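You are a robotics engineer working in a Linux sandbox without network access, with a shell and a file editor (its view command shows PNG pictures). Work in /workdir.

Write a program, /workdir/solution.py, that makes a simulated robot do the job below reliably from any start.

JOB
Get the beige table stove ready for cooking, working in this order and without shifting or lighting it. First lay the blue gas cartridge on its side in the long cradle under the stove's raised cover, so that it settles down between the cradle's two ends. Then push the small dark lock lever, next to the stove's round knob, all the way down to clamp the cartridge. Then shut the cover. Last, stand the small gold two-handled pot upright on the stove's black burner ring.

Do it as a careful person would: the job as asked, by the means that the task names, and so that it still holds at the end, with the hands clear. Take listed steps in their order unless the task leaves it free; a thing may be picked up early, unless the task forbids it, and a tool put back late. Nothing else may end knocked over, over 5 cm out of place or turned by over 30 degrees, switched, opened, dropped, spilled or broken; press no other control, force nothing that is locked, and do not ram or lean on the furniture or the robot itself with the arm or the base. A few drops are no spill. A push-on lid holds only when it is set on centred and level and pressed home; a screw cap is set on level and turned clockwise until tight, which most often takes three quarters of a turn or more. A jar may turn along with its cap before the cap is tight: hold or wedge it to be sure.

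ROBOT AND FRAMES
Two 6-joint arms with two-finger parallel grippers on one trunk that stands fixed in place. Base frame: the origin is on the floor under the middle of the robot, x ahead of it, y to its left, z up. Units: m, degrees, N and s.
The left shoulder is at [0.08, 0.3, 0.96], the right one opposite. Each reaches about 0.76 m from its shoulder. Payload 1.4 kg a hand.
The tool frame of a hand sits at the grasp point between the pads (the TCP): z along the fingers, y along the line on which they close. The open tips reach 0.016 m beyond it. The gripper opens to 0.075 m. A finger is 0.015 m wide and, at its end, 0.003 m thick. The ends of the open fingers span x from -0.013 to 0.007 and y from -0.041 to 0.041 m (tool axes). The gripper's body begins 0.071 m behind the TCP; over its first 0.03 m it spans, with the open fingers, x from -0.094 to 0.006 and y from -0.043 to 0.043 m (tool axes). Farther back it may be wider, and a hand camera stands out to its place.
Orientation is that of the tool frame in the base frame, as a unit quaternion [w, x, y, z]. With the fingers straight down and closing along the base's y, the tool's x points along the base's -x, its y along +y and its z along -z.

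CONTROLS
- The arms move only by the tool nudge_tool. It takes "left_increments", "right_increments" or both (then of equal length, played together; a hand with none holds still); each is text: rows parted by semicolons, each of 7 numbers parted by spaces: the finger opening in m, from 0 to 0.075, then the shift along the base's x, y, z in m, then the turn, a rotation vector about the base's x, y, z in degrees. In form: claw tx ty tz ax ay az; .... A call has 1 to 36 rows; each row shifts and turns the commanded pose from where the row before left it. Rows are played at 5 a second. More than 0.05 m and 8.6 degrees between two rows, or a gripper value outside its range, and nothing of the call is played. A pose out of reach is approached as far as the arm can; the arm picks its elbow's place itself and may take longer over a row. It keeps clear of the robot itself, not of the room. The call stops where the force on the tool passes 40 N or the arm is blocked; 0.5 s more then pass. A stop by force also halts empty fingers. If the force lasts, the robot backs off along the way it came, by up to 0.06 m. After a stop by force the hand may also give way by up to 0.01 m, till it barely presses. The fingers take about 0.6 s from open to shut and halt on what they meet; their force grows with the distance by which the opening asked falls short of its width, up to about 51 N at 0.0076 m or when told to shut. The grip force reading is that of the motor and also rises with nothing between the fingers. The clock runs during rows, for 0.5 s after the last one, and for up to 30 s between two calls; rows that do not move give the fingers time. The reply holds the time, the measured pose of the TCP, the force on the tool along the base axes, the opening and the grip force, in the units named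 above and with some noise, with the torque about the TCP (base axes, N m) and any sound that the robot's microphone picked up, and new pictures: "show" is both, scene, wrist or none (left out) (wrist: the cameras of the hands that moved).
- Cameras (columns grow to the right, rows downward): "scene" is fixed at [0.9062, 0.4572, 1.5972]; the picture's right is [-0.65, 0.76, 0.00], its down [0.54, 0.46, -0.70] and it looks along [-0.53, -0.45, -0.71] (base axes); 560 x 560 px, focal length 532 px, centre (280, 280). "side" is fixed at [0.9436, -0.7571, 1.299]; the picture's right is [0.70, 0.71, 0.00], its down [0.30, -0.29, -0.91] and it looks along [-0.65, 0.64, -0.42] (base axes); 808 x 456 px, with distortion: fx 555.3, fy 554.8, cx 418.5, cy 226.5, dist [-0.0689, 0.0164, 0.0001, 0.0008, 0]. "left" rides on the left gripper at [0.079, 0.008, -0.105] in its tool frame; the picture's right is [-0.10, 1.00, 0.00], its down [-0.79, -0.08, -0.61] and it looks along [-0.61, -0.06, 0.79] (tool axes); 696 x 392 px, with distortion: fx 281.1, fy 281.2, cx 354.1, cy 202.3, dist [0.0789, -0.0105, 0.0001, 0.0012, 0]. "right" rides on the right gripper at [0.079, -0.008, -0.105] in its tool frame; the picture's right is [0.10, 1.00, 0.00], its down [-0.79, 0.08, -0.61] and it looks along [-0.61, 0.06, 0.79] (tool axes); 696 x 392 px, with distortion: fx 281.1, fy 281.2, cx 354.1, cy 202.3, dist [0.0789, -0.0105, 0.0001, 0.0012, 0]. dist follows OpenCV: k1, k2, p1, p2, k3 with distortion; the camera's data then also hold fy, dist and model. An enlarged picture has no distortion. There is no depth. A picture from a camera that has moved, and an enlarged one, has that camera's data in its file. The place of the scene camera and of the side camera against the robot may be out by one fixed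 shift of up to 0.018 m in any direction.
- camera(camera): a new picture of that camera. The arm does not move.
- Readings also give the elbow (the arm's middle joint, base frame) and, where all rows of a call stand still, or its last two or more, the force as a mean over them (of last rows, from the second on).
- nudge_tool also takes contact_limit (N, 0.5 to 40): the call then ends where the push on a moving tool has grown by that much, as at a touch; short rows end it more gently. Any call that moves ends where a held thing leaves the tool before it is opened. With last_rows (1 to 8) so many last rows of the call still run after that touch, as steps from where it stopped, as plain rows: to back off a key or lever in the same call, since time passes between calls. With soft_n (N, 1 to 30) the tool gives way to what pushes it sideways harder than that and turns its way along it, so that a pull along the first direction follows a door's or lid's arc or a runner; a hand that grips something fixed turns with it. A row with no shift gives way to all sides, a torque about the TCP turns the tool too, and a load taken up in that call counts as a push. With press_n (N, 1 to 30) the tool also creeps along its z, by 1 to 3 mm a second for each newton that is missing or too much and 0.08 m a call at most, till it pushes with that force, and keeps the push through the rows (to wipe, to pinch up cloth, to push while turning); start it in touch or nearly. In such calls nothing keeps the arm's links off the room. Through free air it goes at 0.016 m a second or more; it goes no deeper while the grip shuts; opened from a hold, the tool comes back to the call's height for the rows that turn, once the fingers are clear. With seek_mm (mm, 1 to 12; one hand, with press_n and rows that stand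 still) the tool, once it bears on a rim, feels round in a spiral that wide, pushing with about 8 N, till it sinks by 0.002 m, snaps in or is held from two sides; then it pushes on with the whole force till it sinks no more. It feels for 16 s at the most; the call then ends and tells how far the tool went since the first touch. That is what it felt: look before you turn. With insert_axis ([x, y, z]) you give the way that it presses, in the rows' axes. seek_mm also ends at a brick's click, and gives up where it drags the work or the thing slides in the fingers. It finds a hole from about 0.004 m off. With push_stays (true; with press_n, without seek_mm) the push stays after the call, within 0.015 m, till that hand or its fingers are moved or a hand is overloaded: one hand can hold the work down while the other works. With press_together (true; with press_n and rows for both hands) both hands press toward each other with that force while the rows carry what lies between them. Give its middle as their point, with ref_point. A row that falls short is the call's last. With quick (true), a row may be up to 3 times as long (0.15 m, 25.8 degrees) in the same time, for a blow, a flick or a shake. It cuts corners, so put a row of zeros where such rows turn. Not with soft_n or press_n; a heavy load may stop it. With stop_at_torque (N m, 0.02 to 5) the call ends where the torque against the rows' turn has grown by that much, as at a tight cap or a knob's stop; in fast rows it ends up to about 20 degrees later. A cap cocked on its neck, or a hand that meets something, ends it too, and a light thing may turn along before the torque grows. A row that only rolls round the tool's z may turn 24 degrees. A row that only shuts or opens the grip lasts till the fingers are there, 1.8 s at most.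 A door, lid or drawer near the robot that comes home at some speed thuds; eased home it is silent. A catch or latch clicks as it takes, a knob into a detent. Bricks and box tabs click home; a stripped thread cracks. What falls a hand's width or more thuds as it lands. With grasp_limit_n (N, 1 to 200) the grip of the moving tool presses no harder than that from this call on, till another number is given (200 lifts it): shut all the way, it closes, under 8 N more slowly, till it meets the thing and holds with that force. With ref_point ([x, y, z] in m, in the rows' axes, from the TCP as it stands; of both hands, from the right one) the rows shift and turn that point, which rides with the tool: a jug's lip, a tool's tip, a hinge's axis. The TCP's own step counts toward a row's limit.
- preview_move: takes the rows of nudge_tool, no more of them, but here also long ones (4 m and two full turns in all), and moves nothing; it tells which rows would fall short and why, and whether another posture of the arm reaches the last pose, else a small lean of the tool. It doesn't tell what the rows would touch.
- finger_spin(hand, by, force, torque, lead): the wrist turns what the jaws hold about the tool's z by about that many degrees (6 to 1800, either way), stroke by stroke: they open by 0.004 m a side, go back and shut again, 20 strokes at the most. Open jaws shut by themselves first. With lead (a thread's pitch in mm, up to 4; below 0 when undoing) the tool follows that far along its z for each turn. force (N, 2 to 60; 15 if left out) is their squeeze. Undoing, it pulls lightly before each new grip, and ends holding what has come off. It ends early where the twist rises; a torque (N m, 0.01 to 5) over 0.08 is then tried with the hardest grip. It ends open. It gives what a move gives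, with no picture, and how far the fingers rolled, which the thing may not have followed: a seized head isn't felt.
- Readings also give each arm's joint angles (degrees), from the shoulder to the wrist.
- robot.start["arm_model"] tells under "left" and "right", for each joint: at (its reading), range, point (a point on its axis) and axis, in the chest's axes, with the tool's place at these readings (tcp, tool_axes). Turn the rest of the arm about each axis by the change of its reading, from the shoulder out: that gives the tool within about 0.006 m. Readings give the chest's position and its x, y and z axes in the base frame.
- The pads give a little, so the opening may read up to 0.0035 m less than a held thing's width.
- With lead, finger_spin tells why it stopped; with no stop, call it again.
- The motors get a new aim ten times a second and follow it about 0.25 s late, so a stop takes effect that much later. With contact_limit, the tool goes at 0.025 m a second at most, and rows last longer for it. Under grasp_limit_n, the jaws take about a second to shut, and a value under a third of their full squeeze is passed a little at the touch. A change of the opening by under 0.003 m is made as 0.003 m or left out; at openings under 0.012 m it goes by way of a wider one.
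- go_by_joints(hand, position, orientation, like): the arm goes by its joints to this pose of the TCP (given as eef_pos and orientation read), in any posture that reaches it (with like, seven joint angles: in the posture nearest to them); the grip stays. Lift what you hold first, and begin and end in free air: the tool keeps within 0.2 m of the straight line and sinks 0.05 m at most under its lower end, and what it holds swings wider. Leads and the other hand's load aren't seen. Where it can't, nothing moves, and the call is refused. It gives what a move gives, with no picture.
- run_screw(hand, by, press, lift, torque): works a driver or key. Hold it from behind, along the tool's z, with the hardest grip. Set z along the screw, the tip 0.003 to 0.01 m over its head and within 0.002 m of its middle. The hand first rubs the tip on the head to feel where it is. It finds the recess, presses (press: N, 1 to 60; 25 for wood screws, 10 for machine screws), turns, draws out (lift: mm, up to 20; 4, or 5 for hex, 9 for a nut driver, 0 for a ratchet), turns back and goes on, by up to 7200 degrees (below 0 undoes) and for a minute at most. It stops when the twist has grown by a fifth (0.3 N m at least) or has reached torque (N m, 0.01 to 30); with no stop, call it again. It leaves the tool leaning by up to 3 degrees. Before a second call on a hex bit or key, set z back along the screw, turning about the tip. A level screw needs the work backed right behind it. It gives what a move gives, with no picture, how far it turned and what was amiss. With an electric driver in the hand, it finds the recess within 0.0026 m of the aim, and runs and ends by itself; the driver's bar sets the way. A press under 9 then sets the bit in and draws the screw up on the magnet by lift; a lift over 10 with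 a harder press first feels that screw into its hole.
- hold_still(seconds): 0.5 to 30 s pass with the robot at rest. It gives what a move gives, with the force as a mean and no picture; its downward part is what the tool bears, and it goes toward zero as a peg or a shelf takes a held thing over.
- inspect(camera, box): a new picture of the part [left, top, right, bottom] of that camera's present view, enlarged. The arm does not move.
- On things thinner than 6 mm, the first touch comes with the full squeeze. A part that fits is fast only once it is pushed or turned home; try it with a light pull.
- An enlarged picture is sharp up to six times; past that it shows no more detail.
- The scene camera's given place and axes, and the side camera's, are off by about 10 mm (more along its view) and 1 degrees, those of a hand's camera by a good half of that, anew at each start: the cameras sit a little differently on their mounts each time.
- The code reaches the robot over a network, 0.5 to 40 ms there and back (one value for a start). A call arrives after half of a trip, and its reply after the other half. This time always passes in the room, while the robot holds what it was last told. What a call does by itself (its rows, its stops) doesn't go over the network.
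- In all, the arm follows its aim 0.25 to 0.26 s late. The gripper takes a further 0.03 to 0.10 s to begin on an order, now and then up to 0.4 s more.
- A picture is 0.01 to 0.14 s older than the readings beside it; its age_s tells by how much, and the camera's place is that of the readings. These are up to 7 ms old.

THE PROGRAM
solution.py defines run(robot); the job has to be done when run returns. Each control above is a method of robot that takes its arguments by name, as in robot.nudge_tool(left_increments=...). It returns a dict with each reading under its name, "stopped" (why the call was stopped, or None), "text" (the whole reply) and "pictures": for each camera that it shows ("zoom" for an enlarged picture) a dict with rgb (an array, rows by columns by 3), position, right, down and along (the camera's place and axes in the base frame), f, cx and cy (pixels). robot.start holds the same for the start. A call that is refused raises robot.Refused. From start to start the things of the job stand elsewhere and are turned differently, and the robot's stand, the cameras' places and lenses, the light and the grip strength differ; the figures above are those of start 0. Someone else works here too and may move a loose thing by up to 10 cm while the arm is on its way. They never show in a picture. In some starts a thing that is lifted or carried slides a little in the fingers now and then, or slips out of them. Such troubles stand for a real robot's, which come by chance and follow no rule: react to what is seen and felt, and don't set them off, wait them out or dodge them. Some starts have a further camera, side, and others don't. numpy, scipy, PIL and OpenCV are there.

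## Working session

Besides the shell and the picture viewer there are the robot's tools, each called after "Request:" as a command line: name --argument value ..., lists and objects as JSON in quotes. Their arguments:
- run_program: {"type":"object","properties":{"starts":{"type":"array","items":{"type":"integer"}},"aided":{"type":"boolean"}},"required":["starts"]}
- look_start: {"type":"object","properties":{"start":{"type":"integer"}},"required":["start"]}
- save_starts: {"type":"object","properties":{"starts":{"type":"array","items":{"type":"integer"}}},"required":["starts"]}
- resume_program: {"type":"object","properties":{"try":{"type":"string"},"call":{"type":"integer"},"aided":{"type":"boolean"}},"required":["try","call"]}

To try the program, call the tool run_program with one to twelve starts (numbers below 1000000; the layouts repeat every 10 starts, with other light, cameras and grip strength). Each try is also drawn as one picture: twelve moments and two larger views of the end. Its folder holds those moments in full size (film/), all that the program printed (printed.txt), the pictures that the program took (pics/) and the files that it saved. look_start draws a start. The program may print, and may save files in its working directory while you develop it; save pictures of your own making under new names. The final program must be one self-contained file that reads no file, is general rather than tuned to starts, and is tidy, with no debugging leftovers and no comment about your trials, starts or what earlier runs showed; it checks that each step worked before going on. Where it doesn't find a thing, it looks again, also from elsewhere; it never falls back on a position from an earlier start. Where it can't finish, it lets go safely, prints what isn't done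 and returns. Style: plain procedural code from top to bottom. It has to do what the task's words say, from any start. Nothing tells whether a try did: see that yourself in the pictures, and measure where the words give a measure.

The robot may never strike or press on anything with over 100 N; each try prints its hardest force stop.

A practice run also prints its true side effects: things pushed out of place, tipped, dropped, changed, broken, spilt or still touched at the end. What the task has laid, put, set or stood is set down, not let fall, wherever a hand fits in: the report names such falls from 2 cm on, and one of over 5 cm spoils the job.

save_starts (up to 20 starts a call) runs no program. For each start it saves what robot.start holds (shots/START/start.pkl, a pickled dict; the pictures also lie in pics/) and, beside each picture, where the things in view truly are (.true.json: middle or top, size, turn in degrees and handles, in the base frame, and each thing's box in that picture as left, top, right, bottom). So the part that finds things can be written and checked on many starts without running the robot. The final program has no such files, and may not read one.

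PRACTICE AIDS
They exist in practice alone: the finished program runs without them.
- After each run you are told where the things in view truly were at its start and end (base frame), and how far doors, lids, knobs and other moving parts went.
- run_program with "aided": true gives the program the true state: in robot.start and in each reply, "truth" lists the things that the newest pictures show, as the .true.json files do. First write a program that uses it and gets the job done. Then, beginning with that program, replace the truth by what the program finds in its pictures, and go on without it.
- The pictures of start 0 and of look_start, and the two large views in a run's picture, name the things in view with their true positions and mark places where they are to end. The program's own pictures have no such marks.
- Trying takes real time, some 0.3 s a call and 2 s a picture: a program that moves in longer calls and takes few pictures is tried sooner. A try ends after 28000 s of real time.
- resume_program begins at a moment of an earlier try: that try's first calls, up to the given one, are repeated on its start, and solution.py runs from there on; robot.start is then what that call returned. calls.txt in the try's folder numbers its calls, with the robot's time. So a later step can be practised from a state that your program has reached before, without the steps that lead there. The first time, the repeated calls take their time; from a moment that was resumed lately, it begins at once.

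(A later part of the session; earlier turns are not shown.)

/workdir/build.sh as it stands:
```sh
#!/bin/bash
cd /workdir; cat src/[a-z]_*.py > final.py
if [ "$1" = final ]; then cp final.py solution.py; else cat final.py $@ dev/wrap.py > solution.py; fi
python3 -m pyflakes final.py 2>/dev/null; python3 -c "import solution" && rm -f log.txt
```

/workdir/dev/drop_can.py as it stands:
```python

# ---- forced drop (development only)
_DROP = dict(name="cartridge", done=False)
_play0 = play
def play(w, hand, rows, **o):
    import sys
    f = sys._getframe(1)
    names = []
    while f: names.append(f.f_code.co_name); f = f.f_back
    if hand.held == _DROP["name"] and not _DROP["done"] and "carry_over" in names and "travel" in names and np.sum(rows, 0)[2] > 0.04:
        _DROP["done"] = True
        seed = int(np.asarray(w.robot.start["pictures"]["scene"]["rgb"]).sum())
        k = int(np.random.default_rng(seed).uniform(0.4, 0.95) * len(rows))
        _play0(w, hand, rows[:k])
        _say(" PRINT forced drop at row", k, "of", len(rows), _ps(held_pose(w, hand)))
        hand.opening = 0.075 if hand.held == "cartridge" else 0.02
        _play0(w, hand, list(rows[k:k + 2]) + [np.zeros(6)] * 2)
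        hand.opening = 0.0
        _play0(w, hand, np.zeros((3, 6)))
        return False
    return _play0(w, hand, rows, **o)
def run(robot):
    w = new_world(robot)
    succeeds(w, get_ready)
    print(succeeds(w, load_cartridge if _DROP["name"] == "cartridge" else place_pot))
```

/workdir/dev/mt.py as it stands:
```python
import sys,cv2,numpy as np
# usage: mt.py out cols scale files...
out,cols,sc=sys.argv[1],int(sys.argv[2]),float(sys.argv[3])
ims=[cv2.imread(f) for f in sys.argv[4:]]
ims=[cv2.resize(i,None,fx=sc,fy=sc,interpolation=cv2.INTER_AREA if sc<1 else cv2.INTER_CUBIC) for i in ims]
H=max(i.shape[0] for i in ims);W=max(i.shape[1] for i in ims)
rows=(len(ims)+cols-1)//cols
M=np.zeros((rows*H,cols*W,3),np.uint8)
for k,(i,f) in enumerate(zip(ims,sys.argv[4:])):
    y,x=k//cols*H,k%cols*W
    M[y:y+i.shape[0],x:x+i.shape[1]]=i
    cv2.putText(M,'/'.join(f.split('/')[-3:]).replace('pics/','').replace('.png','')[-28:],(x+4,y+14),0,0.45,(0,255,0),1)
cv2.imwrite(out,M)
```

Request:
run_program --starts '[40,41,42,43,47,48]' --aided true

```text
start 40: the program ran to its end; ended at 143 s after 78 calls; force stops 0; side effects: none; picture: runs/018_start40/film.png
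truly, at the start (base frame, m): gas cartridge middle [0.541, -0.336, 0.813], turned 86.0 degrees; cartridge bay top [0.533, -0.115, 0.796], turned -90.0 degrees; cartridge lock lever middle [0.375, -0.084, 0.834], slid to 0.0 (shut 0.0, open 0.028); cartridge cover middle [0.522, -0.203, 0.891], turned to 115.0 degrees (shut 0.0, open 115.0); small pot middle [0.465, 0.363, 0.818], turned -13.0 degrees; table stove ring top [0.522, 0.05, 0.895], turned -90.0 degrees; floor fan vanes middle [0.112, -0.736, 0.99], turned to 0.0 degrees (shut 0.0, open 180.0); table stove middle [0.522, 0.002, 0.837], turned -90.0 degrees; steel rice bowl middle [0.695, 0.435, 0.808], turned -90.0 degrees; rice measure middle [0.69, 0.57, 0.815], turned -90.0 degrees; table stove gas inlet middle [0.426, -0.115, 0.829], slid to -0.0 (shut 0.0, open 0.009); table stove knob middle [0.378, -0.13, 0.822], turned to 0.0 degrees (shut 0.0, open 150.0); rice cooker cook key middle [0.797, 0.48, 0.842], slid to -0.0 (shut 0.0, open 0.002)
truly, at the end (base frame, m): gas cartridge middle [0.541, -0.336, 0.813], turned 86.0 degrees; cartridge bay top [0.533, -0.115, 0.796], turned -90.0 degrees; cartridge lock lever middle [0.375, -0.084, 0.834], slid to 0.0 (shut 0.0, open 0.028); cartridge cover middle [0.522, -0.203, 0.891], turned to 115.0 degrees (shut 0.0, open 115.0); small pot middle [0.517, 0.054, 0.933], turned -49.0 degrees; table stove ring top [0.522, 0.05, 0.895], turned -90.0 degrees; table stove middle [0.522, 0.002, 0.837], turned -90.0 degrees; table stove gas inlet middle [0.426, -0.115, 0.829], slid to -0.0 (shut 0.0, open 0.009); table stove knob middle [0.378, -0.13, 0.822], turned to 0.0 degrees (shut 0.0, open 150.0); cartridge clamp plate middle [0.644, -0.115, 0.825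], slid to 0.0 (shut 0.0, open 0.028); floor fan vanes middle [0.112, -0.736, 0.99], turned to 0.0 degrees (shut 0.0, open 180.0)
truly, parts that move: cartridge lock lever slides from 0 (shut) to 28 (open) mm: 0 at the start, 0 to 0 on the way, 0 at the end; cartridge cover turns from 0 (shut) to 115 (open) degrees: 115 at the start, 115 to 115 on the way, 115 at the end; floor fan vanes turns from 0 (shut) to 180 (open) degrees: 0 at the start, 0 to 0 on the way, 0 at the end; table stove gas inlet slides from 0 (shut) to 9 (open) mm: -0 at the start, -0 to -0 on the way, -0 at the end; table stove knob turns from 0 (shut) to 150 (open) degrees: 0 at the start, 0 to 0 on the way, 0 at the end; rice cooker cook key slides from 0 (shut) to 2 (open) mm: -0 at the start, -0 to -0 on the way, -0 at the end; cartridge clamp plate slides from 0 (shut) to 28 (open) mm: 0 at the start, 0 to 0 on the way, 0 at the end
Trouble: the pot slipped out of the fingers.
True

start 41: the program ran to its end; ended at 823 s after 236 calls; force stops 0; side effects: table pot tipped; table pot was dropped, not set down; small pot was let fall 11 cm into its place; picture: runs/018_start41/film.png
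truly, at the start (base frame, m): gas cartridge middle [0.452, -0.247, 0.813], turned -101.0 degrees; cartridge bay top [0.433, -0.065, 0.796], turned -90.0 degrees; cartridge lock lever middle [0.275, -0.034, 0.834], slid to 0.0 (shut 0.0, open 0.028); cartridge cover middle [0.422, -0.153, 0.891], turned to 115.0 degrees (shut 0.0, open 115.0); small pot middle [0.396, 0.389, 0.818], turned -15.0 degrees; table stove ring top [0.422, 0.1, 0.895], turned -90.0 degrees; table stove middle [0.422, 0.052, 0.837], turned -90.0 degrees; table stove gas inlet middle [0.326, -0.065, 0.829], slid to -0.0 (shut 0.0, open 0.009); lettuce leaf middle [0.64, -0.33, 0.79], turned -10.0 degrees; table stove knob middle [0.278, -0.08, 0.822], turned to 0.0 degrees (shut 0.0, open 150.0); basket middle [0.64, -0.385, 0.8], turned -90.0 degrees; steel rice bowl middle [0.595, 0.485, 0.808], turned -90.0 degrees; cartridge clamp plate middle [0.544, -0.065, 0.825], slid to 0.0 (shut 0.0, open 0.028); lettuce leaf middle [0.641, -0.435, 0.787], turned -10.0 degrees; chilli pouch middle [0.63, -0.14, 0.79], turned 0.0 degrees; kelp pouch middle [0.63, -0.14, 0.783], turned 0.0 degrees
truly, at the end (base frame, m): gas cartridge middle [0.452, -0.247, 0.813], turned -101.0 degrees; cartridge bay top [0.433, -0.065, 0.796], turned -90.0 degrees; cartridge lock lever middle [0.275, -0.034, 0.834], slid to 0.0 (shut 0.0, open 0.028); cartridge cover middle [0.422, -0.153, 0.891], turned to 115.0 degrees (shut 0.0, open 115.0); small pot middle [0.45, 0.475, 0.818], turned -26.0 degrees; table stove ring top [0.422, 0.1, 0.895], turned -90.0 degrees; table stove middle [0.422, 0.052, 0.837], turned -90.0 degrees; cartridge clamp plate middle [0.544, -0.065, 0.825], slid to 0.0 (shut 0.0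, open 0.028); table stove gas inlet middle [0.326, -0.065, 0.829], slid to -0.0 (shut 0.0, open 0.009); table stove knob middle [0.278, -0.08, 0.822], turned to 0.0 degrees (shut 0.0, open 150.0); chilli pouch middle [0.63, -0.14, 0.79], turned 0.0 degrees; kelp pouch middle [0.63, -0.14, 0.783], turned 0.0 degrees; floor fan vanes middle [0.012, -0.686, 0.99], turned to 0.0 degrees (shut 0.0, open 180.0); long spoon middle [0.745, -0.148, 0.783], turned -90.0 degrees; water jug middle [0.85, 0.23, 0.845], turned -90.0 degrees; lettuce leaf middle [0.64, -0.33, 0.79], turned -10.0 degrees
truly, parts that move: cartridge lock lever slides from 0 (shut) to 28 (open) mm: 0 at the start, 0 to 0 on the way, 0 at the end; cartridge cover turns from 0 (shut) to 115 (open) degrees: 115 at the start, 115 to 115 on the way, 115 at the end; table stove gas inlet slides from 0 (shut) to 9 (open) mm: -0 at the start, -0 to -0 on the way, -0 at the end; table stove knob turns from 0 (shut) to 150 (open) degrees: 0 at the start, 0 to 0 on the way, 0 at the end; cartridge clamp plate slides from 0 (shut) to 28 (open) mm: 0 at the start, 0 to 0 on the way, 0 at the end; floor fan vanes turns from 0 (shut) to 180 (open) degrees: 0 at the start, 0 to 0 on the way, 0 at the end; rice cooker cook key slides from 0 (shut) to 2 (open) mm: -0 at the start, -0 to -0 on the way, -0 at the end; rice cooker lid turns from 0 (shut) to 100 (open) degrees: -0 at the start, -0 to -0 on the way, -0 at the end
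Trouble: the pot slipped out of the fingers.
Trouble: the pot isn't to be seen.
Trouble: the pot isn't to be seen.
Trouble: the pot isn't to be seen.
Trouble: the pot isn't to be seen.
False

start 42: the program ran to its end; ended at 131 s after 71 calls; force stops 0; side effects: none; picture: runs/018_start42/film.png
truly, at the start (base frame, m): gas cartridge middle [0.5, -0.33, 0.813], turned 125.0 degrees; cartridge bay top [0.483, -0.115, 0.796], turned -90.0 degrees; cartridge lock lever middle [0.325, -0.084, 0.834], slid to 0.0 (shut 0.0, open 0.028); cartridge cover middle [0.472, -0.203, 0.891], turned to 115.0 degrees (shut 0.0, open 115.0); small pot middle [0.449, 0.32, 0.818], turned -116.0 degrees; table stove ring top [0.472, 0.05, 0.895], turned -90.0 degrees; table stove middle [0.472, 0.002, 0.837], turned -90.0 degrees; steel rice bowl middle [0.645, 0.435, 0.808], turned -90.0 degrees; rice measure middle [0.64, 0.57, 0.815], turned -90.0 degrees; table stove gas inlet middle [0.376, -0.115, 0.829], slid to -0.0 (shut 0.0, open 0.009); lettuce leaf middle [0.691, -0.485, 0.787], turned -10.0 degrees; basket middle [0.69, -0.435, 0.8], turned -90.0 degrees; table stove knob middle [0.328, -0.13, 0.822], turned to 0.0 degrees (shut 0.0, open 150.0); lettuce leaf middle [0.69, -0.38, 0.79], turned -10.0 degrees
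truly, at the end (base frame, m): gas cartridge middle [0.5, -0.33, 0.813], turned 125.0 degrees; cartridge bay top [0.483, -0.115, 0.796], turned -90.0 degrees; cartridge lock lever middle [0.325, -0.084, 0.834], slid to 0.0 (shut 0.0, open 0.028); cartridge cover middle [0.472, -0.203, 0.891], turned to 115.0 degrees (shut 0.0, open 115.0); small pot middle [0.473, 0.052, 0.933], turned -180.0 degrees; table stove ring top [0.472, 0.05, 0.895], turned -90.0 degrees; table stove middle [0.472, 0.002, 0.837], turned -90.0 degrees; table stove gas inlet middle [0.376, -0.115, 0.829], slid to -0.0 (shut 0.0, open 0.009); table stove knob middle [0.328, -0.13, 0.822], turned to 0.0 degrees (shut 0.0, open 150.0); cartridge clamp plate middle [0.594, -0.115, 0.825], slid to 0.0 (shut 0.0, open 0.028)
truly, parts that move: cartridge lock lever slides from 0 (shut) to 28 (open) mm: 0 at the start, 0 to 0 on the way, 0 at the end; cartridge cover turns from 0 (shut) to 115 (open) degrees: 115 at the start, 115 to 115 on the way, 115 at the end; table stove gas inlet slides from 0 (shut) to 9 (open) mm: -0 at the start, -0 to -0 on the way, -0 at the end; table stove knob turns from 0 (shut) to 150 (open) degrees: 0 at the start, 0 to 0 on the way, 0 at the end; cartridge clamp plate slides from 0 (shut) to 28 (open) mm: 0 at the start, 0 to 0 on the way, 0 at the end; rice cooker cook key slides from 0 (shut) to 2 (open) mm: -0 at the start, -0 to -0 on the way, -0 at the end; rice cooker lid turns from 0 (shut) to 100 (open) degrees: -0 at the start, -0 to -0 on the way, -0 at the end
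Trouble: the pot slipped out of the fingers.
True

start 43: the program ran to its end; ended at 208 s after 99 calls; force stops 0; side effects: none; picture: runs/018_start43/film.png
truly, at the start (base frame, m): gas cartridge middle [0.525, -0.275, 0.813], turned -48.0 degrees; cartridge bay top [0.533, -0.115, 0.796], turned -90.0 degrees; cartridge lock lever middle [0.375, -0.084, 0.834], slid to 0.0 (shut 0.0, open 0.028); cartridge cover middle [0.522, -0.203, 0.891], turned to 115.0 degrees (shut 0.0, open 115.0); small pot middle [0.489, 0.442, 0.818], turned 159.0 degrees; table stove ring top [0.522, 0.05, 0.895], turned -90.0 degrees; floor fan vanes middle [0.112, -0.736, 0.99], turned to 0.0 degrees (shut 0.0, open 180.0); table stove middle [0.522, 0.002, 0.837], turned -90.0 degrees; steel rice bowl middle [0.695, 0.435, 0.808], turned -90.0 degrees; rice measure middle [0.69, 0.57, 0.815], turned -90.0 degrees; table stove gas inlet middle [0.426, -0.115, 0.829], slid to -0.0 (shut 0.0, open 0.009); table stove knob middle [0.378, -0.13, 0.822], turned to 0.0 degrees (shut 0.0, open 150.0); lettuce leaf middle [0.741, -0.485, 0.787], turned -10.0 degrees
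truly, at the end (base frame, m): gas cartridge middle [0.525, -0.275, 0.813], turned -48.0 degrees; cartridge bay top [0.533, -0.115, 0.796], turned -90.0 degrees; cartridge lock lever middle [0.375, -0.084, 0.834], slid to 0.0 (shut 0.0, open 0.028); cartridge cover middle [0.522, -0.203, 0.891], turned to 115.0 degrees (shut 0.0, open 115.0); small pot middle [0.518, 0.054, 0.933], turned 133.0 degrees; table stove ring top [0.522, 0.05, 0.895], turned -90.0 degrees; table stove middle [0.522, 0.002, 0.837], turned -90.0 degrees; table stove gas inlet middle [0.426, -0.115, 0.829], slid to -0.0 (shut 0.0, open 0.009); table stove knob middle [0.378, -0.13, 0.822], turned to 0.0 degrees (shut 0.0, open 150.0); cartridge clamp plate middle [0.644, -0.115, 0.825], slid to 0.0 (shut 0.0, open 0.028); floor fan vanes middle [0.112, -0.736, 0.99], turned to 0.0 degrees (shut 0.0, open 180.0)
truly, parts that move: cartridge lock lever slides from 0 (shut) to 28 (open) mm: 0 at the start, 0 to 0 on the way, 0 at the end; cartridge cover turns from 0 (shut) to 115 (open) degrees: 115 at the start, 115 to 115 on the way, 115 at the end; floor fan vanes turns from 0 (shut) to 180 (open) degrees: 0 at the start, 0 to 0 on the way, 0 at the end; table stove gas inlet slides from 0 (shut) to 9 (open) mm: -0 at the start, -0 to -0 on the way, -0 at the end; table stove knob turns from 0 (shut) to 150 (open) degrees: 0 at the start, 0 to 0 on the way, 0 at the end; rice cooker cook key slides from 0 (shut) to 2 (open) mm: -0 at the start, -0 to -0 on the way, -0 at the end; cartridge clamp plate slides from 0 (shut) to 28 (open) mm: 0 at the start, 0 to 0 on the way, 0 at the end
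Trouble: the pot slipped out of the fingers.
Trouble: the pot has moved.
True

start 47: the program ran to its end; ended at 189 s after 97 calls; force stops 0; side effects: none; picture: runs/018_start47/film.png
truly, at the start (base frame, m): gas cartridge middle [0.471, -0.29, 0.813], turned 125.0 degrees; cartridge bay top [0.483, -0.115, 0.796], turned -90.0 degrees; cartridge lock lever middle [0.325, -0.084, 0.834], slid to 0.0 (shut 0.0, open 0.028); cartridge cover middle [0.472, -0.203, 0.891], turned to 115.0 degrees (shut 0.0, open 115.0); small pot middle [0.384, 0.359, 0.818], turned 91.0 degrees; table stove ring top [0.472, 0.05, 0.895], turned -90.0 degrees; table stove knob middle [0.328, -0.13, 0.822], turned to 0.0 degrees (shut 0.0, open 150.0); table stove gas inlet middle [0.376, -0.115, 0.829], slid to -0.0 (shut 0.0, open 0.009); cartridge clamp plate middle [0.594, -0.115, 0.825], slid to 0.0 (shut 0.0, open 0.028); table stove middle [0.472, 0.002, 0.837], turned -90.0 degrees; steel rice bowl middle [0.645, 0.435, 0.808], turned -90.0 degrees; lettuce leaf middle [0.69, -0.38, 0.79], turned -10.0 degrees; chilli pouch middle [0.68, -0.19, 0.79], turned 0.0 degrees; kelp pouch middle [0.68, -0.19, 0.783], turned 0.0 degrees; basket middle [0.69, -0.435, 0.8], turned -90.0 degrees; lettuce leaf middle [0.691, -0.485, 0.787], turned -10.0 degrees
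truly, at the end (base frame, m): gas cartridge middle [0.471, -0.29, 0.813], turned 125.0 degrees; cartridge bay top [0.483, -0.115, 0.796], turned -90.0 degrees; cartridge lock lever middle [0.325, -0.084, 0.834], slid to 0.0 (shut 0.0, open 0.028); cartridge cover middle [0.472, -0.203, 0.891], turned to 115.0 degrees (shut 0.0, open 115.0); small pot middle [0.47, 0.048, 0.933], turned 19.0 degrees; table stove ring top [0.472, 0.05, 0.895], turned -90.0 degrees; table stove middle [0.472, 0.002, 0.837], turned -90.0 degrees; table stove knob middle [0.328, -0.13, 0.822], turned to 0.0 degrees (shut 0.0, open 150.0); table stove gas inlet middle [0.376, -0.115, 0.829], slid to -0.0 (shut 0.0, open 0.009); cartridge clamp plate middle [0.594, -0.115, 0.825], slid to 0.0 (shut 0.0, open 0.028); floor fan vanes middle [0.062, -0.736, 0.99], turned to 0.0 degrees (shut 0.0, open 180.0)
truly, parts that move: cartridge lock lever slides from 0 (shut) to 28 (open) mm: 0 at the start, 0 to 0 on the way, 0 at the end; cartridge cover turns from 0 (shut) to 115 (open) degrees: 115 at the start, 115 to 115 on the way, 115 at the end; table stove knob turns from 0 (shut) to 150 (open) degrees: 0 at the start, 0 to 0 on the way, 0 at the end; table stove gas inlet slides from 0 (shut) to 9 (open) mm: -0 at the start, -0 to -0 on the way, -0 at the end; cartridge clamp plate slides from 0 (shut) to 28 (open) mm: 0 at the start, 0 to 0 on the way, 0 at the end; floor fan vanes turns from 0 (shut) to 180 (open) degrees: 0 at the start, 0 to 0 on the way, 0 at the end; rice cooker cook key slides from 0 (shut) to 2 (open) mm: -0 at the start, -0 to -0 on the way, -0 at the end; rice cooker lid turns from 0 (shut) to 100 (open) degrees: -0 at the start, -0 to -0 on the way, -0 at the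 end
Trouble: the pot slipped out of the fingers.
Trouble: the pot slipped out of the fingers.
True

start 48: the program ran to its end; ended at 145 s after 72 calls; force stops 0; side effects: none; picture: runs/018_start48/film.png
truly, at the start (base frame, m): gas cartridge middle [0.485, -0.345, 0.813], turned -174.0 degrees; cartridge bay top [0.483, -0.115, 0.796], turned -90.0 degrees; cartridge lock lever middle [0.325, -0.084, 0.834], slid to 0.0 (shut 0.0, open 0.028); cartridge cover middle [0.472, -0.203, 0.891], turned to 115.0 degrees (shut 0.0, open 115.0); small pot middle [0.394, 0.486, 0.818], turned -81.0 degrees; table stove ring top [0.472, 0.05, 0.895], turned -90.0 degrees; table stove middle [0.472, 0.002, 0.837], turned -90.0 degrees; steel rice bowl middle [0.645, 0.435, 0.808], turned -90.0 degrees; floor fan vanes middle [0.062, -0.736, 0.99], turned to 0.0 degrees (shut 0.0, open 180.0); rice measure middle [0.64, 0.57, 0.815], turned -90.0 degrees; rice cooker cook key middle [0.747, 0.48, 0.842], slid to -0.0 (shut 0.0, open 0.002); egg middle [0.696, -0.634, 0.803], turned -4.0 degrees; lettuce leaf middle [0.691, -0.485, 0.787], turned -10.0 degrees; table stove gas inlet middle [0.376, -0.115, 0.829], slid to -0.0 (shut 0.0, open 0.009); egg middle [0.696, -0.684, 0.803], turned -4.0 degrees; egg tray middle [0.69, -0.69, 0.791], turned -90.0 degrees
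truly, at the end (base frame, m): gas cartridge middle [0.485, -0.345, 0.813], turned -174.0 degrees; cartridge bay top [0.483, -0.115, 0.796], turned -90.0 degrees; cartridge lock lever middle [0.325, -0.084, 0.834], slid to 0.0 (shut 0.0, open 0.028); cartridge cover middle [0.472, -0.203, 0.891], turned to 115.0 degrees (shut 0.0, open 115.0); small pot middle [0.47, 0.053, 0.933], turned -98.0 degrees; table stove ring top [0.472, 0.05, 0.895], turned -90.0 degrees; table stove middle [0.472, 0.002, 0.837], turned -90.0 degrees; table stove gas inlet middle [0.376, -0.115, 0.829], slid to -0.0 (shut 0.0, open 0.009); table stove knob middle [0.328, -0.13, 0.822], turned to 0.0 degrees (shut 0.0, open 150.0); cartridge clamp plate middle [0.594, -0.115, 0.825], slid to 0.0 (shut 0.0, open 0.028); floor fan vanes middle [0.062, -0.736, 0.99], turned to 0.0 degrees (shut 0.0, open 180.0)
truly, parts that move: cartridge lock lever slides from 0 (shut) to 28 (open) mm: 0 at the start, 0 to 0 on the way, 0 at the end; cartridge cover turns from 0 (shut) to 115 (open) degrees: 115 at the start, 115 to 115 on the way, 115 at the end; floor fan vanes turns from 0 (shut) to 180 (open) degrees: 0 at the start, 0 to 0 on the way, 0 at the end; rice cooker cook key slides from 0 (shut) to 2 (open) mm: -0 at the start, -0 to -0 on the way, -0 at the end; table stove gas inlet slides from 0 (shut) to 9 (open) mm: -0 at the start, -0 to -0 on the way, -0 at the end; table stove knob turns from 0 (shut) to 150 (open) degrees: 0 at the start, 0 to 0 on the way, 0 at the end; cartridge clamp plate slides from 0 (shut) to 28 (open) mm: 0 at the start, 0 to 0 on the way, 0 at the end
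Trouble: the pot slipped out of the fingers.
True
```

```bash
cd /workdir && for r in runs/018_*; do echo "== $r"; grep -E "forced drop|search score.*sure 1|PRINT Trouble" $r/log.txt | head -5 | sed -e 's/  */ /g; s/\.0\b//g' | cut -c1-110; done; rm -f v.png; python3 dev/mt.py v.png 3 0.7 $(ls runs/018_start41/d*search.jpg | sed -n '3,4p;6p') $(ls runs/018_start43/d*search.jpg | sed -n '3,5p')
```

```text
== runs/018_start40
 #6 search score 0.63 merit 0.75 sure 1 seen 530 [-60.8, 365.1, -2.9] h165.7 p-1.3
 #8 search score 0.63 merit 0.83 sure 1 seen 513 [-49.8, 364.4, -6] h167.2 p0.4
 PRINT forced drop at row 10 of 20 [12.3, 234.4, 150.7] h-162.9 p0.2
 PRINT Trouble: the pot slipped out of the fingers.
 #18 search score 0.57 merit 0.74 sure 1 seen 496 [18.4, 262.6, -6.3] h146.9 p0.3
== runs/018_start41
 #6 search score 0.61 merit 0.78 sure 1 seen 519 [-32, 338.1, -11.9] h164.9 p-0.5
 #8 search score 0.61 merit 0.84 sure 1 seen 507 [-20.8, 337.4, -7.9] h165.4 p1.2
 PRINT forced drop at row 12 of 19 [14.7, 178.7, 138.2] h164.9 p1.3
 PRINT Trouble: the pot slipped out of the fingers.
 #29 search score 0.53 merit 0.66 sure 1 seen 431 [239.3, -317.3, 109.5] h146.8 p-2.9
== runs/018_start42
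 #6 search score 0.65 merit 0.74 sure 1 seen 543 [-37.1, 335.3, -15.2] h66.2 p-0.7
 #8 search score 0.62 merit 0.82 sure 1 seen 527 [-12.3, 321.2, -11.5] h63.9 p0.3
 PRINT forced drop at row 9 of 19 [15.8, 232.9, 139] h19.3 p-1.6
 PRINT Trouble: the pot slipped out of the fingers.
 #18 search score 0.59 merit 0.77 sure 1 seen 472 [12.3, 269.9, -1.9] h146.6 p1.5
== runs/018_start43
 #6 search score 0.63 merit 0.79 sure 1 seen 520 [-40.1, 448.4, -14.5] h159 p-0.8
 #8 search score 0.60 merit 0.82 sure 1 seen 520 [-28.6, 441.3, -8.3] h160.4 p0.3
 PRINT forced drop at row 17 of 21 [18.6, 129.4, 141.4] h114.3 p1.5
 PRINT Trouble: the pot slipped out of the fingers.
 #26 search score 0.53 merit 0.75 sure 1 seen 444 [-44.3, 241.1, 5.2] h132.1 p-1.6
== runs/018_start47
 #6 search score 0.66 merit 0.80 sure 1 seen 532 [-92.5, 362.2, -3.1] h92.1 p-1.5
 #8 search score 0.57 merit 0.78 sure 1 seen 523 [-79.5, 359.6, -10.5] h90.5 p-0.1
 PRINT forced drop at row 8 of 20 [10, 290.8, 135.9] h90.2 p0.9
 PRINT Trouble: the pot slipped out of the fingers.
 #18 search score 0.58 merit 0.78 sure 1 seen 523 [-3.7, 324.8, -11.8] h69.4 p0.8
== runs/018_start48
 #6 search score 0.67 merit 0.81 sure 1 seen 524 [-87, 491.2, -11.1] h99.4 p-0.9
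 #8 search score 0.60 merit 0.83 sure 1 seen 509 [-73.6, 487, -10.7] h99.8 p-0.2
 PRINT forced drop at row 9 of 21 [11.6, 281.8, 142.9] h99.5 p2.4
 PRINT Trouble: the pot slipped out of the fingers.
 #18 search score 0.54 merit 0.75 sure 1 seen 527 [10.7, 308, -11.4] h76.4 p0.8
```

View /workdir/v.png

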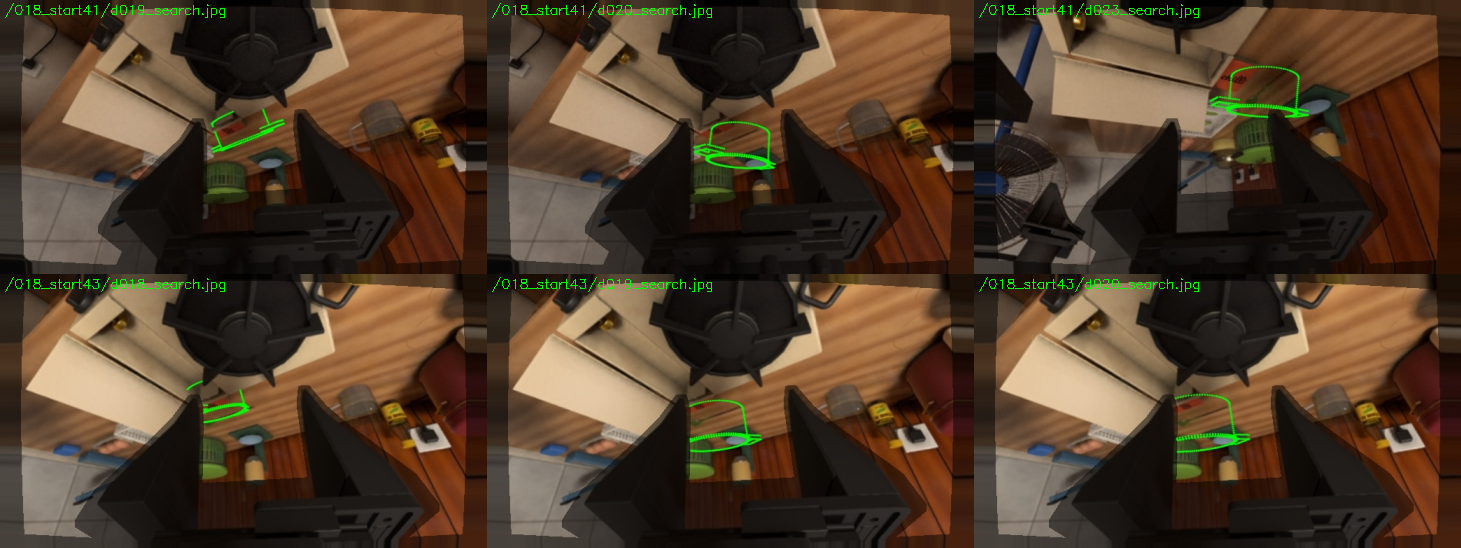

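```bash
cd /workdir && ./build.sh dev/drop_can.py
```

```text
(no output)
```

Request:
run_program --starts '[41,21,31,11,1,42]' --aided true

```text
start 41: the program ran to its end; ended at 142 s after 74 calls; force stops 0; side effects: none; picture: runs/019_start41/film.png
truly, at the start (base frame, m): gas cartridge middle [0.452, -0.247, 0.813], turned -101.0 degrees; cartridge bay top [0.433, -0.065, 0.796], turned -90.0 degrees; cartridge lock lever middle [0.275, -0.034, 0.834], slid to 0.0 (shut 0.0, open 0.028); cartridge cover middle [0.422, -0.153, 0.891], turned to 115.0 degrees (shut 0.0, open 115.0); small pot middle [0.396, 0.389, 0.818], turned -15.0 degrees; table stove ring top [0.422, 0.1, 0.895], turned -90.0 degrees; table stove middle [0.422, 0.052, 0.837], turned -90.0 degrees; table stove gas inlet middle [0.326, -0.065, 0.829], slid to -0.0 (shut 0.0, open 0.009); lettuce leaf middle [0.64, -0.33, 0.79], turned -10.0 degrees; table stove knob middle [0.278, -0.08, 0.822], turned to 0.0 degrees (shut 0.0, open 150.0); basket middle [0.64, -0.385, 0.8], turned -90.0 degrees; steel rice bowl middle [0.595, 0.485, 0.808], turned -90.0 degrees; cartridge clamp plate middle [0.544, -0.065, 0.825], slid to 0.0 (shut 0.0, open 0.028); lettuce leaf middle [0.641, -0.435, 0.787], turned -10.0 degrees; chilli pouch middle [0.63, -0.14, 0.79], turned 0.0 degrees; kelp pouch middle [0.63, -0.14, 0.783], turned 0.0 degrees
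truly, at the end (base frame, m): gas cartridge middle [0.439, -0.063, 0.829], turned -90.0 degrees; cartridge bay top [0.433, -0.065, 0.796], turned -90.0 degrees; cartridge lock lever middle [0.275, -0.034, 0.834], slid to 0.0 (shut 0.0, open 0.028); cartridge cover middle [0.422, -0.153, 0.891], turned to 115.0 degrees (shut 0.0, open 115.0); small pot middle [0.396, 0.389, 0.818], turned -15.0 degrees; table stove ring top [0.422, 0.1, 0.895], turned -90.0 degrees; table stove gas inlet middle [0.326, -0.065, 0.829], slid to -0.0 (shut 0.0, open 0.009); table stove knob middle [0.278, -0.08, 0.822], turned to 0.0 degrees (shut 0.0, open 150.0); table stove middle [0.422, 0.053, 0.837], turned -90.0 degrees; cartridge clamp plate middle [0.544, -0.065, 0.825], slid to 0.0 (shut 0.0, open 0.028); chilli pouch middle [0.63, -0.14, 0.79], turned 0.0 degrees; kelp pouch middle [0.63, -0.14, 0.783], turned 0.0 degrees; steel rice bowl middle [0.595, 0.485, 0.808], turned -90.0 degrees; lettuce leaf middle [0.64, -0.33, 0.79], turned -10.0 degrees
truly, parts that move: cartridge lock lever slides from 0 (shut) to 28 (open) mm: 0 at the start, 0 to 0 on the way, 0 at the end; cartridge cover turns from 0 (shut) to 115 (open) degrees: 115 at the start, 115 to 115 on the way, 115 at the end; table stove gas inlet slides from 0 (shut) to 9 (open) mm: -0 at the start, -0 to -0 on the way, -0 at the end; table stove knob turns from 0 (shut) to 150 (open) degrees: 0 at the start, 0 to 0 on the way, 0 at the end; cartridge clamp plate slides from 0 (shut) to 28 (open) mm: 0 at the start, 0 to 0 on the way, 0 at the end; floor fan vanes turns from 0 (shut) to 180 (open) degrees: 0 at the start, 0 to 0 on the way, 0 at the end
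Trouble: the cartridge slipped out of the fingers.
True

start 21: the program ran to its end; ended at 285 s after 111 calls; force stops 0; side effects: leaf basket was pushed out of place; pouch1 was pushed out of place; picture: runs/019_start21/film.png
truly, at the start (base frame, m): gas cartridge middle [0.452, -0.247, 0.813], turned -101.0 degrees; cartridge bay top [0.433, -0.065, 0.796], turned -90.0 degrees; cartridge lock lever middle [0.275, -0.034, 0.834], slid to 0.0 (shut 0.0, open 0.028); cartridge cover middle [0.422, -0.153, 0.891], turned to 115.0 degrees (shut 0.0, open 115.0); small pot middle [0.396, 0.389, 0.818], turned -15.0 degrees; table stove ring top [0.422, 0.1, 0.895], turned -90.0 degrees; table stove middle [0.422, 0.052, 0.837], turned -90.0 degrees; table stove gas inlet middle [0.326, -0.065, 0.829], slid to -0.0 (shut 0.0, open 0.009); lettuce leaf middle [0.64, -0.33, 0.79], turned -10.0 degrees; table stove knob middle [0.278, -0.08, 0.822], turned to 0.0 degrees (shut 0.0, open 150.0); basket middle [0.64, -0.385, 0.8], turned -90.0 degrees; cartridge clamp plate middle [0.544, -0.065, 0.825], slid to 0.0 (shut 0.0, open 0.028); steel rice bowl middle [0.595, 0.485, 0.808], turned -90.0 degrees; lettuce leaf middle [0.641, -0.435, 0.787], turned -10.0 degrees; chilli pouch middle [0.63, -0.14, 0.79], turned 0.0 degrees; kelp pouch middle [0.63, -0.14, 0.783], turned 0.0 degrees
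truly, at the end (base frame, m): gas cartridge middle [0.438, -0.065, 0.829], turned 90.0 degrees; cartridge lock lever middle [0.275, -0.034, 0.834], slid to 0.0 (shut 0.0, open 0.028); cartridge cover middle [0.422, -0.153, 0.891], turned to 115.0 degrees (shut 0.0, open 115.0); small pot middle [0.396, 0.389, 0.818], turned -15.0 degrees; table stove ring top [0.422, 0.1, 0.895], turned -90.0 degrees; table stove gas inlet middle [0.326, -0.065, 0.829], slid to -0.0 (shut 0.0, open 0.009); table stove knob middle [0.278, -0.08, 0.822], turned to 0.0 degrees (shut 0.0, open 150.0); table stove middle [0.422, 0.052, 0.837], turned -90.0 degrees; cartridge clamp plate middle [0.544, -0.065, 0.825], slid to 0.0 (shut 0.0, open 0.028); lettuce leaf middle [0.647, -0.167, 0.79], turned -38.0 degrees; basket middle [0.621, -0.214, 0.8], turned -118.0 degrees; lettuce leaf middle [0.598, -0.259, 0.787], turned -38.0 degrees; chilli pouch middle [0.673, -0.055, 0.79], turned -28.0 degrees; kelp pouch middle [0.673, -0.055, 0.783], turned -28.0 degrees; steel rice bowl middle [0.595, 0.485, 0.808], turned -90.0 degrees
truly, parts that move: cartridge lock lever slides from 0 (shut) to 28 (open) mm: 0 at the start, 0 to 0 on the way, 0 at the end; cartridge cover turns from 0 (shut) to 115 (open) degrees: 115 at the start, 115 to 115 on the way, 115 at the end; table stove gas inlet slides from 0 (shut) to 9 (open) mm: -0 at the start, -0 to -0 on the way, -0 at the end; table stove knob turns from 0 (shut) to 150 (open) degrees: 0 at the start, 0 to 0 on the way, 0 at the end; cartridge clamp plate slides from 0 (shut) to 28 (open) mm: 0 at the start, 0 to 0 on the way, 0 at the end; floor fan vanes turns from 0 (shut) to 180 (open) degrees: 0 at the start, 0 to 0 on the way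, 0 at the end; egg steamer switch turns from -11 (shut) to 11 (open) degrees: -11 at the start, -11 to -11 on the way, -11 at the end; sealer arm turns from 32 (shut) to 0 (open) degrees: 32 at the start, 32 to 32 on the way, 32 at the end
Trouble: the cartridge slipped out of the fingers.
Trouble: the cartridge has moved.
True

start 31: the program ran to its end; ended at 182 s after 101 calls; force stops 0; side effects: none; picture: runs/019_start31/film.png
truly, at the start (base frame, m): gas cartridge middle [0.452, -0.247, 0.813], turned -101.0 degrees; cartridge bay top [0.433, -0.065, 0.796], turned -90.0 degrees; cartridge lock lever middle [0.275, -0.034, 0.834], slid to 0.0 (shut 0.0, open 0.028); cartridge cover middle [0.422, -0.153, 0.891], turned to 115.0 degrees (shut 0.0, open 115.0); small pot middle [0.396, 0.389, 0.818], turned -15.0 degrees; table stove ring top [0.422, 0.1, 0.895], turned -90.0 degrees; table stove middle [0.422, 0.052, 0.837], turned -90.0 degrees; table stove gas inlet middle [0.326, -0.065, 0.829], slid to -0.0 (shut 0.0, open 0.009); lettuce leaf middle [0.64, -0.33, 0.79], turned -10.0 degrees; table stove knob middle [0.278, -0.08, 0.822], turned to 0.0 degrees (shut 0.0, open 150.0); basket middle [0.64, -0.385, 0.8], turned -90.0 degrees; steel rice bowl middle [0.595, 0.485, 0.808], turned -90.0 degrees; cartridge clamp plate middle [0.544, -0.065, 0.825], slid to 0.0 (shut 0.0, open 0.028); lettuce leaf middle [0.641, -0.435, 0.787], turned -10.0 degrees; chilli pouch middle [0.63, -0.14, 0.79], turned 0.0 degrees; kelp pouch middle [0.63, -0.14, 0.783], turned 0.0 degrees
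truly, at the end (base frame, m): gas cartridge middle [0.437, -0.065, 0.829], turned -90.0 degrees; cartridge lock lever middle [0.275, -0.034, 0.834], slid to 0.0 (shut 0.0, open 0.028); cartridge cover middle [0.422, -0.153, 0.891], turned to 115.0 degrees (shut 0.0, open 115.0); small pot middle [0.396, 0.389, 0.818], turned -15.0 degrees; table stove ring top [0.422, 0.1, 0.895], turned -90.0 degrees; table stove gas inlet middle [0.326, -0.065, 0.829], slid to -0.0 (shut 0.0, open 0.009); table stove knob middle [0.278, -0.08, 0.822], turned to 0.0 degrees (shut 0.0, open 150.0); table stove middle [0.422, 0.052, 0.837], turned -90.0 degrees; cartridge clamp plate middle [0.544, -0.065, 0.825], slid to 0.0 (shut 0.0, open 0.028); chilli pouch middle [0.63, -0.14, 0.79], turned 0.0 degrees; kelp pouch middle [0.63, -0.14, 0.783], turned 0.0 degrees; steel rice bowl middle [0.595, 0.485, 0.808], turned -90.0 degrees
truly, parts that move: cartridge lock lever slides from 0 (shut) to 28 (open) mm: 0 at the start, 0 to 0 on the way, 0 at the end; cartridge cover turns from 0 (shut) to 115 (open) degrees: 115 at the start, 115 to 115 on the way, 115 at the end; table stove gas inlet slides from 0 (shut) to 9 (open) mm: -0 at the start, -0 to -0 on the way, -0 at the end; table stove knob turns from 0 (shut) to 150 (open) degrees: 0 at the start, 0 to 0 on the way, 0 at the end; cartridge clamp plate slides from 0 (shut) to 28 (open) mm: 0 at the start, 0 to 0 on the way, 0 at the end; floor fan vanes turns from 0 (shut) to 180 (open) degrees: 0 at the start, 0 to 0 on the way, 0 at the end
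Trouble: the cartridge slipped out of the fingers.
True

start 11: the program ran to its end; ended at 156 s after 80 calls; force stops 0; side effects: cartridge was dropped, not set down; gas cartridge was let fall 8 cm into its place; picture: runs/019_start11/film.png
truly, at the start (base frame, m): gas cartridge middle [0.452, -0.247, 0.813], turned -101.0 degrees; cartridge bay top [0.433, -0.065, 0.796], turned -90.0 degrees; cartridge lock lever middle [0.275, -0.034, 0.834], slid to 0.0 (shut 0.0, open 0.028); cartridge cover middle [0.422, -0.153, 0.891], turned to 115.0 degrees (shut 0.0, open 115.0); small pot middle [0.396, 0.389, 0.818], turned -15.0 degrees; table stove ring top [0.422, 0.1, 0.895], turned -90.0 degrees; table stove middle [0.422, 0.052, 0.837], turned -90.0 degrees; table stove gas inlet middle [0.326, -0.065, 0.829], slid to -0.0 (shut 0.0, open 0.009); lettuce leaf middle [0.64, -0.33, 0.79], turned -10.0 degrees; table stove knob middle [0.278, -0.08, 0.822], turned to 0.0 degrees (shut 0.0, open 150.0); basket middle [0.64, -0.385, 0.8], turned -90.0 degrees; steel rice bowl middle [0.595, 0.485, 0.808], turned -90.0 degrees; cartridge clamp plate middle [0.544, -0.065, 0.825], slid to 0.0 (shut 0.0, open 0.028); lettuce leaf middle [0.641, -0.435, 0.787], turned -10.0 degrees; chilli pouch middle [0.63, -0.14, 0.79], turned 0.0 degrees; kelp pouch middle [0.63, -0.14, 0.783], turned 0.0 degrees
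truly, at the end (base frame, m): gas cartridge middle [0.436, -0.059, 0.829], turned -90.0 degrees; cartridge lock lever middle [0.275, -0.034, 0.834], slid to 0.0 (shut 0.0, open 0.028); cartridge cover middle [0.422, -0.153, 0.891], turned to 115.0 degrees (shut 0.0, open 115.0); small pot middle [0.396, 0.389, 0.818], turned -15.0 degrees; table stove ring top [0.422, 0.1, 0.895], turned -90.0 degrees; table stove gas inlet middle [0.326, -0.065, 0.829], slid to -0.0 (shut 0.0, open 0.009); table stove knob middle [0.278, -0.08, 0.822], turned to 0.0 degrees (shut 0.0, open 150.0); table stove middle [0.422, 0.052, 0.837], turned -90.0 degrees; cartridge clamp plate middle [0.544, -0.065, 0.825], slid to 0.0 (shut 0.0, open 0.028); chilli pouch middle [0.63, -0.14, 0.79], turned 0.0 degrees; kelp pouch middle [0.63, -0.14, 0.783], turned 0.0 degrees; steel rice bowl middle [0.595, 0.485, 0.808], turned -90.0 degrees
truly, parts that move: cartridge lock lever slides from 0 (shut) to 28 (open) mm: 0 at the start, 0 to 0 on the way, 0 at the end; cartridge cover turns from 0 (shut) to 115 (open) degrees: 115 at the start, 115 to 115 on the way, 115 at the end; table stove gas inlet slides from 0 (shut) to 9 (open) mm: -0 at the start, -0 to -0 on the way, -0 at the end; table stove knob turns from 0 (shut) to 150 (open) degrees: 0 at the start, 0 to 0 on the way, 0 at the end; cartridge clamp plate slides from 0 (shut) to 28 (open) mm: 0 at the start, 0 to 0 on the way, 0 at the end; floor fan vanes turns from 0 (shut) to 180 (open) degrees: 0 at the start, 0 to 0 on the way, 0 at the end
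Trouble: the cartridge slipped out of the fingers.
True

start 1: the program ran to its end; ended at 157 s after 81 calls; force stops 0; side effects: cartridge was dropped, not set down; gas cartridge was let fall 14 cm into its place; picture: runs/019_start1/film.png
truly, at the start (base frame, m): gas cartridge middle [0.452, -0.247, 0.813], turned -101.0 degrees; cartridge bay top [0.433, -0.065, 0.796], turned -90.0 degrees; cartridge lock lever middle [0.275, -0.034, 0.834], slid to 0.0 (shut 0.0, open 0.028); cartridge cover middle [0.422, -0.153, 0.891], turned to 115.0 degrees (shut 0.0, open 115.0); small pot middle [0.396, 0.389, 0.818], turned -15.0 degrees; table stove ring top [0.422, 0.1, 0.895], turned -90.0 degrees; table stove middle [0.422, 0.052, 0.837], turned -90.0 degrees; table stove gas inlet middle [0.326, -0.065, 0.829], slid to -0.0 (shut 0.0, open 0.009); lettuce leaf middle [0.64, -0.33, 0.79], turned -10.0 degrees; basket middle [0.64, -0.385, 0.8], turned -90.0 degrees; cartridge clamp plate middle [0.544, -0.065, 0.825], slid to 0.0 (shut 0.0, open 0.028); steel rice bowl middle [0.595, 0.485, 0.808], turned -90.0 degrees; chilli pouch middle [0.63, -0.14, 0.79], turned 0.0 degrees; kelp pouch middle [0.63, -0.14, 0.783], turned 0.0 degrees; long spoon middle [0.745, -0.148, 0.783], turned -90.0 degrees; rice cooker cook key middle [0.697, 0.53, 0.842], slid to -0.0 (shut 0.0, open 0.002)
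truly, at the end (base frame, m): gas cartridge middle [0.438, -0.064, 0.829], turned -90.0 degrees; cartridge lock lever middle [0.275, -0.034, 0.834], slid to 0.0 (shut 0.0, open 0.028); cartridge cover middle [0.422, -0.153, 0.891], turned to 115.0 degrees (shut 0.0, open 115.0); small pot middle [0.396, 0.389, 0.818], turned -15.0 degrees; table stove ring top [0.422, 0.1, 0.895], turned -90.0 degrees; table stove gas inlet middle [0.326, -0.065, 0.829], slid to -0.0 (shut 0.0, open 0.009); table stove middle [0.422, 0.053, 0.837], turned -90.0 degrees; cartridge clamp plate middle [0.544, -0.065, 0.825], slid to 0.0 (shut 0.0, open 0.028); chilli pouch middle [0.63, -0.14, 0.79], turned 0.0 degrees; kelp pouch middle [0.63, -0.14, 0.783], turned 0.0 degrees; steel rice bowl middle [0.595, 0.485, 0.808], turned -90.0 degrees
truly, parts that move: cartridge lock lever slides from 0 (shut) to 28 (open) mm: 0 at the start, 0 to 0 on the way, 0 at the end; cartridge cover turns from 0 (shut) to 115 (open) degrees: 115 at the start, 115 to 115 on the way, 115 at the end; table stove gas inlet slides from 0 (shut) to 9 (open) mm: -0 at the start, -0 to -0 on the way, -0 at the end; cartridge clamp plate slides from 0 (shut) to 28 (open) mm: 0 at the start, 0 to 0 on the way, 0 at the end; rice cooker cook key slides from 0 (shut) to 2 (open) mm: -0 at the start, -0 to -0 on the way, -0 at the end; floor fan vanes turns from 0 (shut) to 180 (open) degrees: 0 at the start, 0 to 0 on the way, 0 at the end; table stove knob turns from 0 (shut) to 150 (open) degrees: 0 at the start, 0 to 0 on the way, 0 at the end
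Trouble: the cartridge slipped out of the fingers.
True

start 42: the program ran to its end; ended at 364 s after 161 calls; force stops 0; side effects: leaf basket was pushed out of place; picture: runs/019_start42/film.png
truly, at the start (base frame, m): gas cartridge middle [0.5, -0.33, 0.813], turned 125.0 degrees; cartridge bay top [0.483, -0.115, 0.796], turned -90.0 degrees; cartridge lock lever middle [0.325, -0.084, 0.834], slid to 0.0 (shut 0.0, open 0.028); cartridge cover middle [0.472, -0.203, 0.891], turned to 115.0 degrees (shut 0.0, open 115.0); small pot middle [0.449, 0.32, 0.818], turned -116.0 degrees; table stove ring top [0.472, 0.05, 0.895], turned -90.0 degrees; table stove middle [0.472, 0.002, 0.837], turned -90.0 degrees; steel rice bowl middle [0.645, 0.435, 0.808], turned -90.0 degrees; rice measure middle [0.64, 0.57, 0.815], turned -90.0 degrees; table stove gas inlet middle [0.376, -0.115, 0.829], slid to -0.0 (shut 0.0, open 0.009); lettuce leaf middle [0.691, -0.485, 0.787], turned -10.0 degrees; basket middle [0.69, -0.435, 0.8], turned -90.0 degrees; table stove knob middle [0.328, -0.13, 0.822], turned to 0.0 degrees (shut 0.0, open 150.0); lettuce leaf middle [0.69, -0.38, 0.79], turned -10.0 degrees
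truly, at the end (base frame, m): gas cartridge middle [0.487, -0.115, 0.829], turned -90.0 degrees; cartridge lock lever middle [0.325, -0.084, 0.834], slid to 0.0 (shut 0.0, open 0.028); cartridge cover middle [0.472, -0.203, 0.891], turned to 115.0 degrees (shut 0.0, open 115.0); small pot middle [0.449, 0.32, 0.818], turned -116.0 degrees; table stove ring top [0.472, 0.05, 0.895], turned -90.0 degrees; table stove gas inlet middle [0.376, -0.115, 0.829], slid to -0.0 (shut 0.0, open 0.009); table stove knob middle [0.328, -0.13, 0.822], turned to 0.0 degrees (shut 0.0, open 150.0); table stove middle [0.472, 0.003, 0.837], turned -90.0 degrees; cartridge clamp plate middle [0.594, -0.115, 0.825], slid to 0.0 (shut 0.0, open 0.028); chilli pouch middle [0.684, -0.172, 0.79], turned -3.0 degrees; kelp pouch middle [0.684, -0.172, 0.783], turned -3.0 degrees; lettuce leaf middle [0.719, -0.302, 0.79], turned -27.0 degrees; basket middle [0.703, -0.354, 0.8], turned -108.0 degrees
truly, parts that move: cartridge lock lever slides from 0 (shut) to 28 (open) mm: 0 at the start, 0 to 0 on the way, 0 at the end; cartridge cover turns from 0 (shut) to 115 (open) degrees: 115 at the start, 115 to 115 on the way, 115 at the end; table stove gas inlet slides from 0 (shut) to 9 (open) mm: -0 at the start, -0 to -0 on the way, -0 at the end; table stove knob turns from 0 (shut) to 150 (open) degrees: 0 at the start, 0 to 0 on the way, 0 at the end; cartridge clamp plate slides from 0 (shut) to 28 (open) mm: 0 at the start, 0 to 0 on the way, 0 at the end; floor fan vanes turns from 0 (shut) to 180 (open) degrees: 0 at the start, 0 to 0 on the way, 0 at the end; egg steamer switch turns from -11 (shut) to 11 (open) degrees: -11 at the start, -11 to -11 on the way, -11 at the end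; sealer arm turns from 32 (shut) to 0 (open) degrees: 32 at the start, 32 to 32 on the way, 32 at the end
Trouble: the cartridge slipped out of the fingers.
Trouble: the cartridge slipped out of the fingers.
True
```

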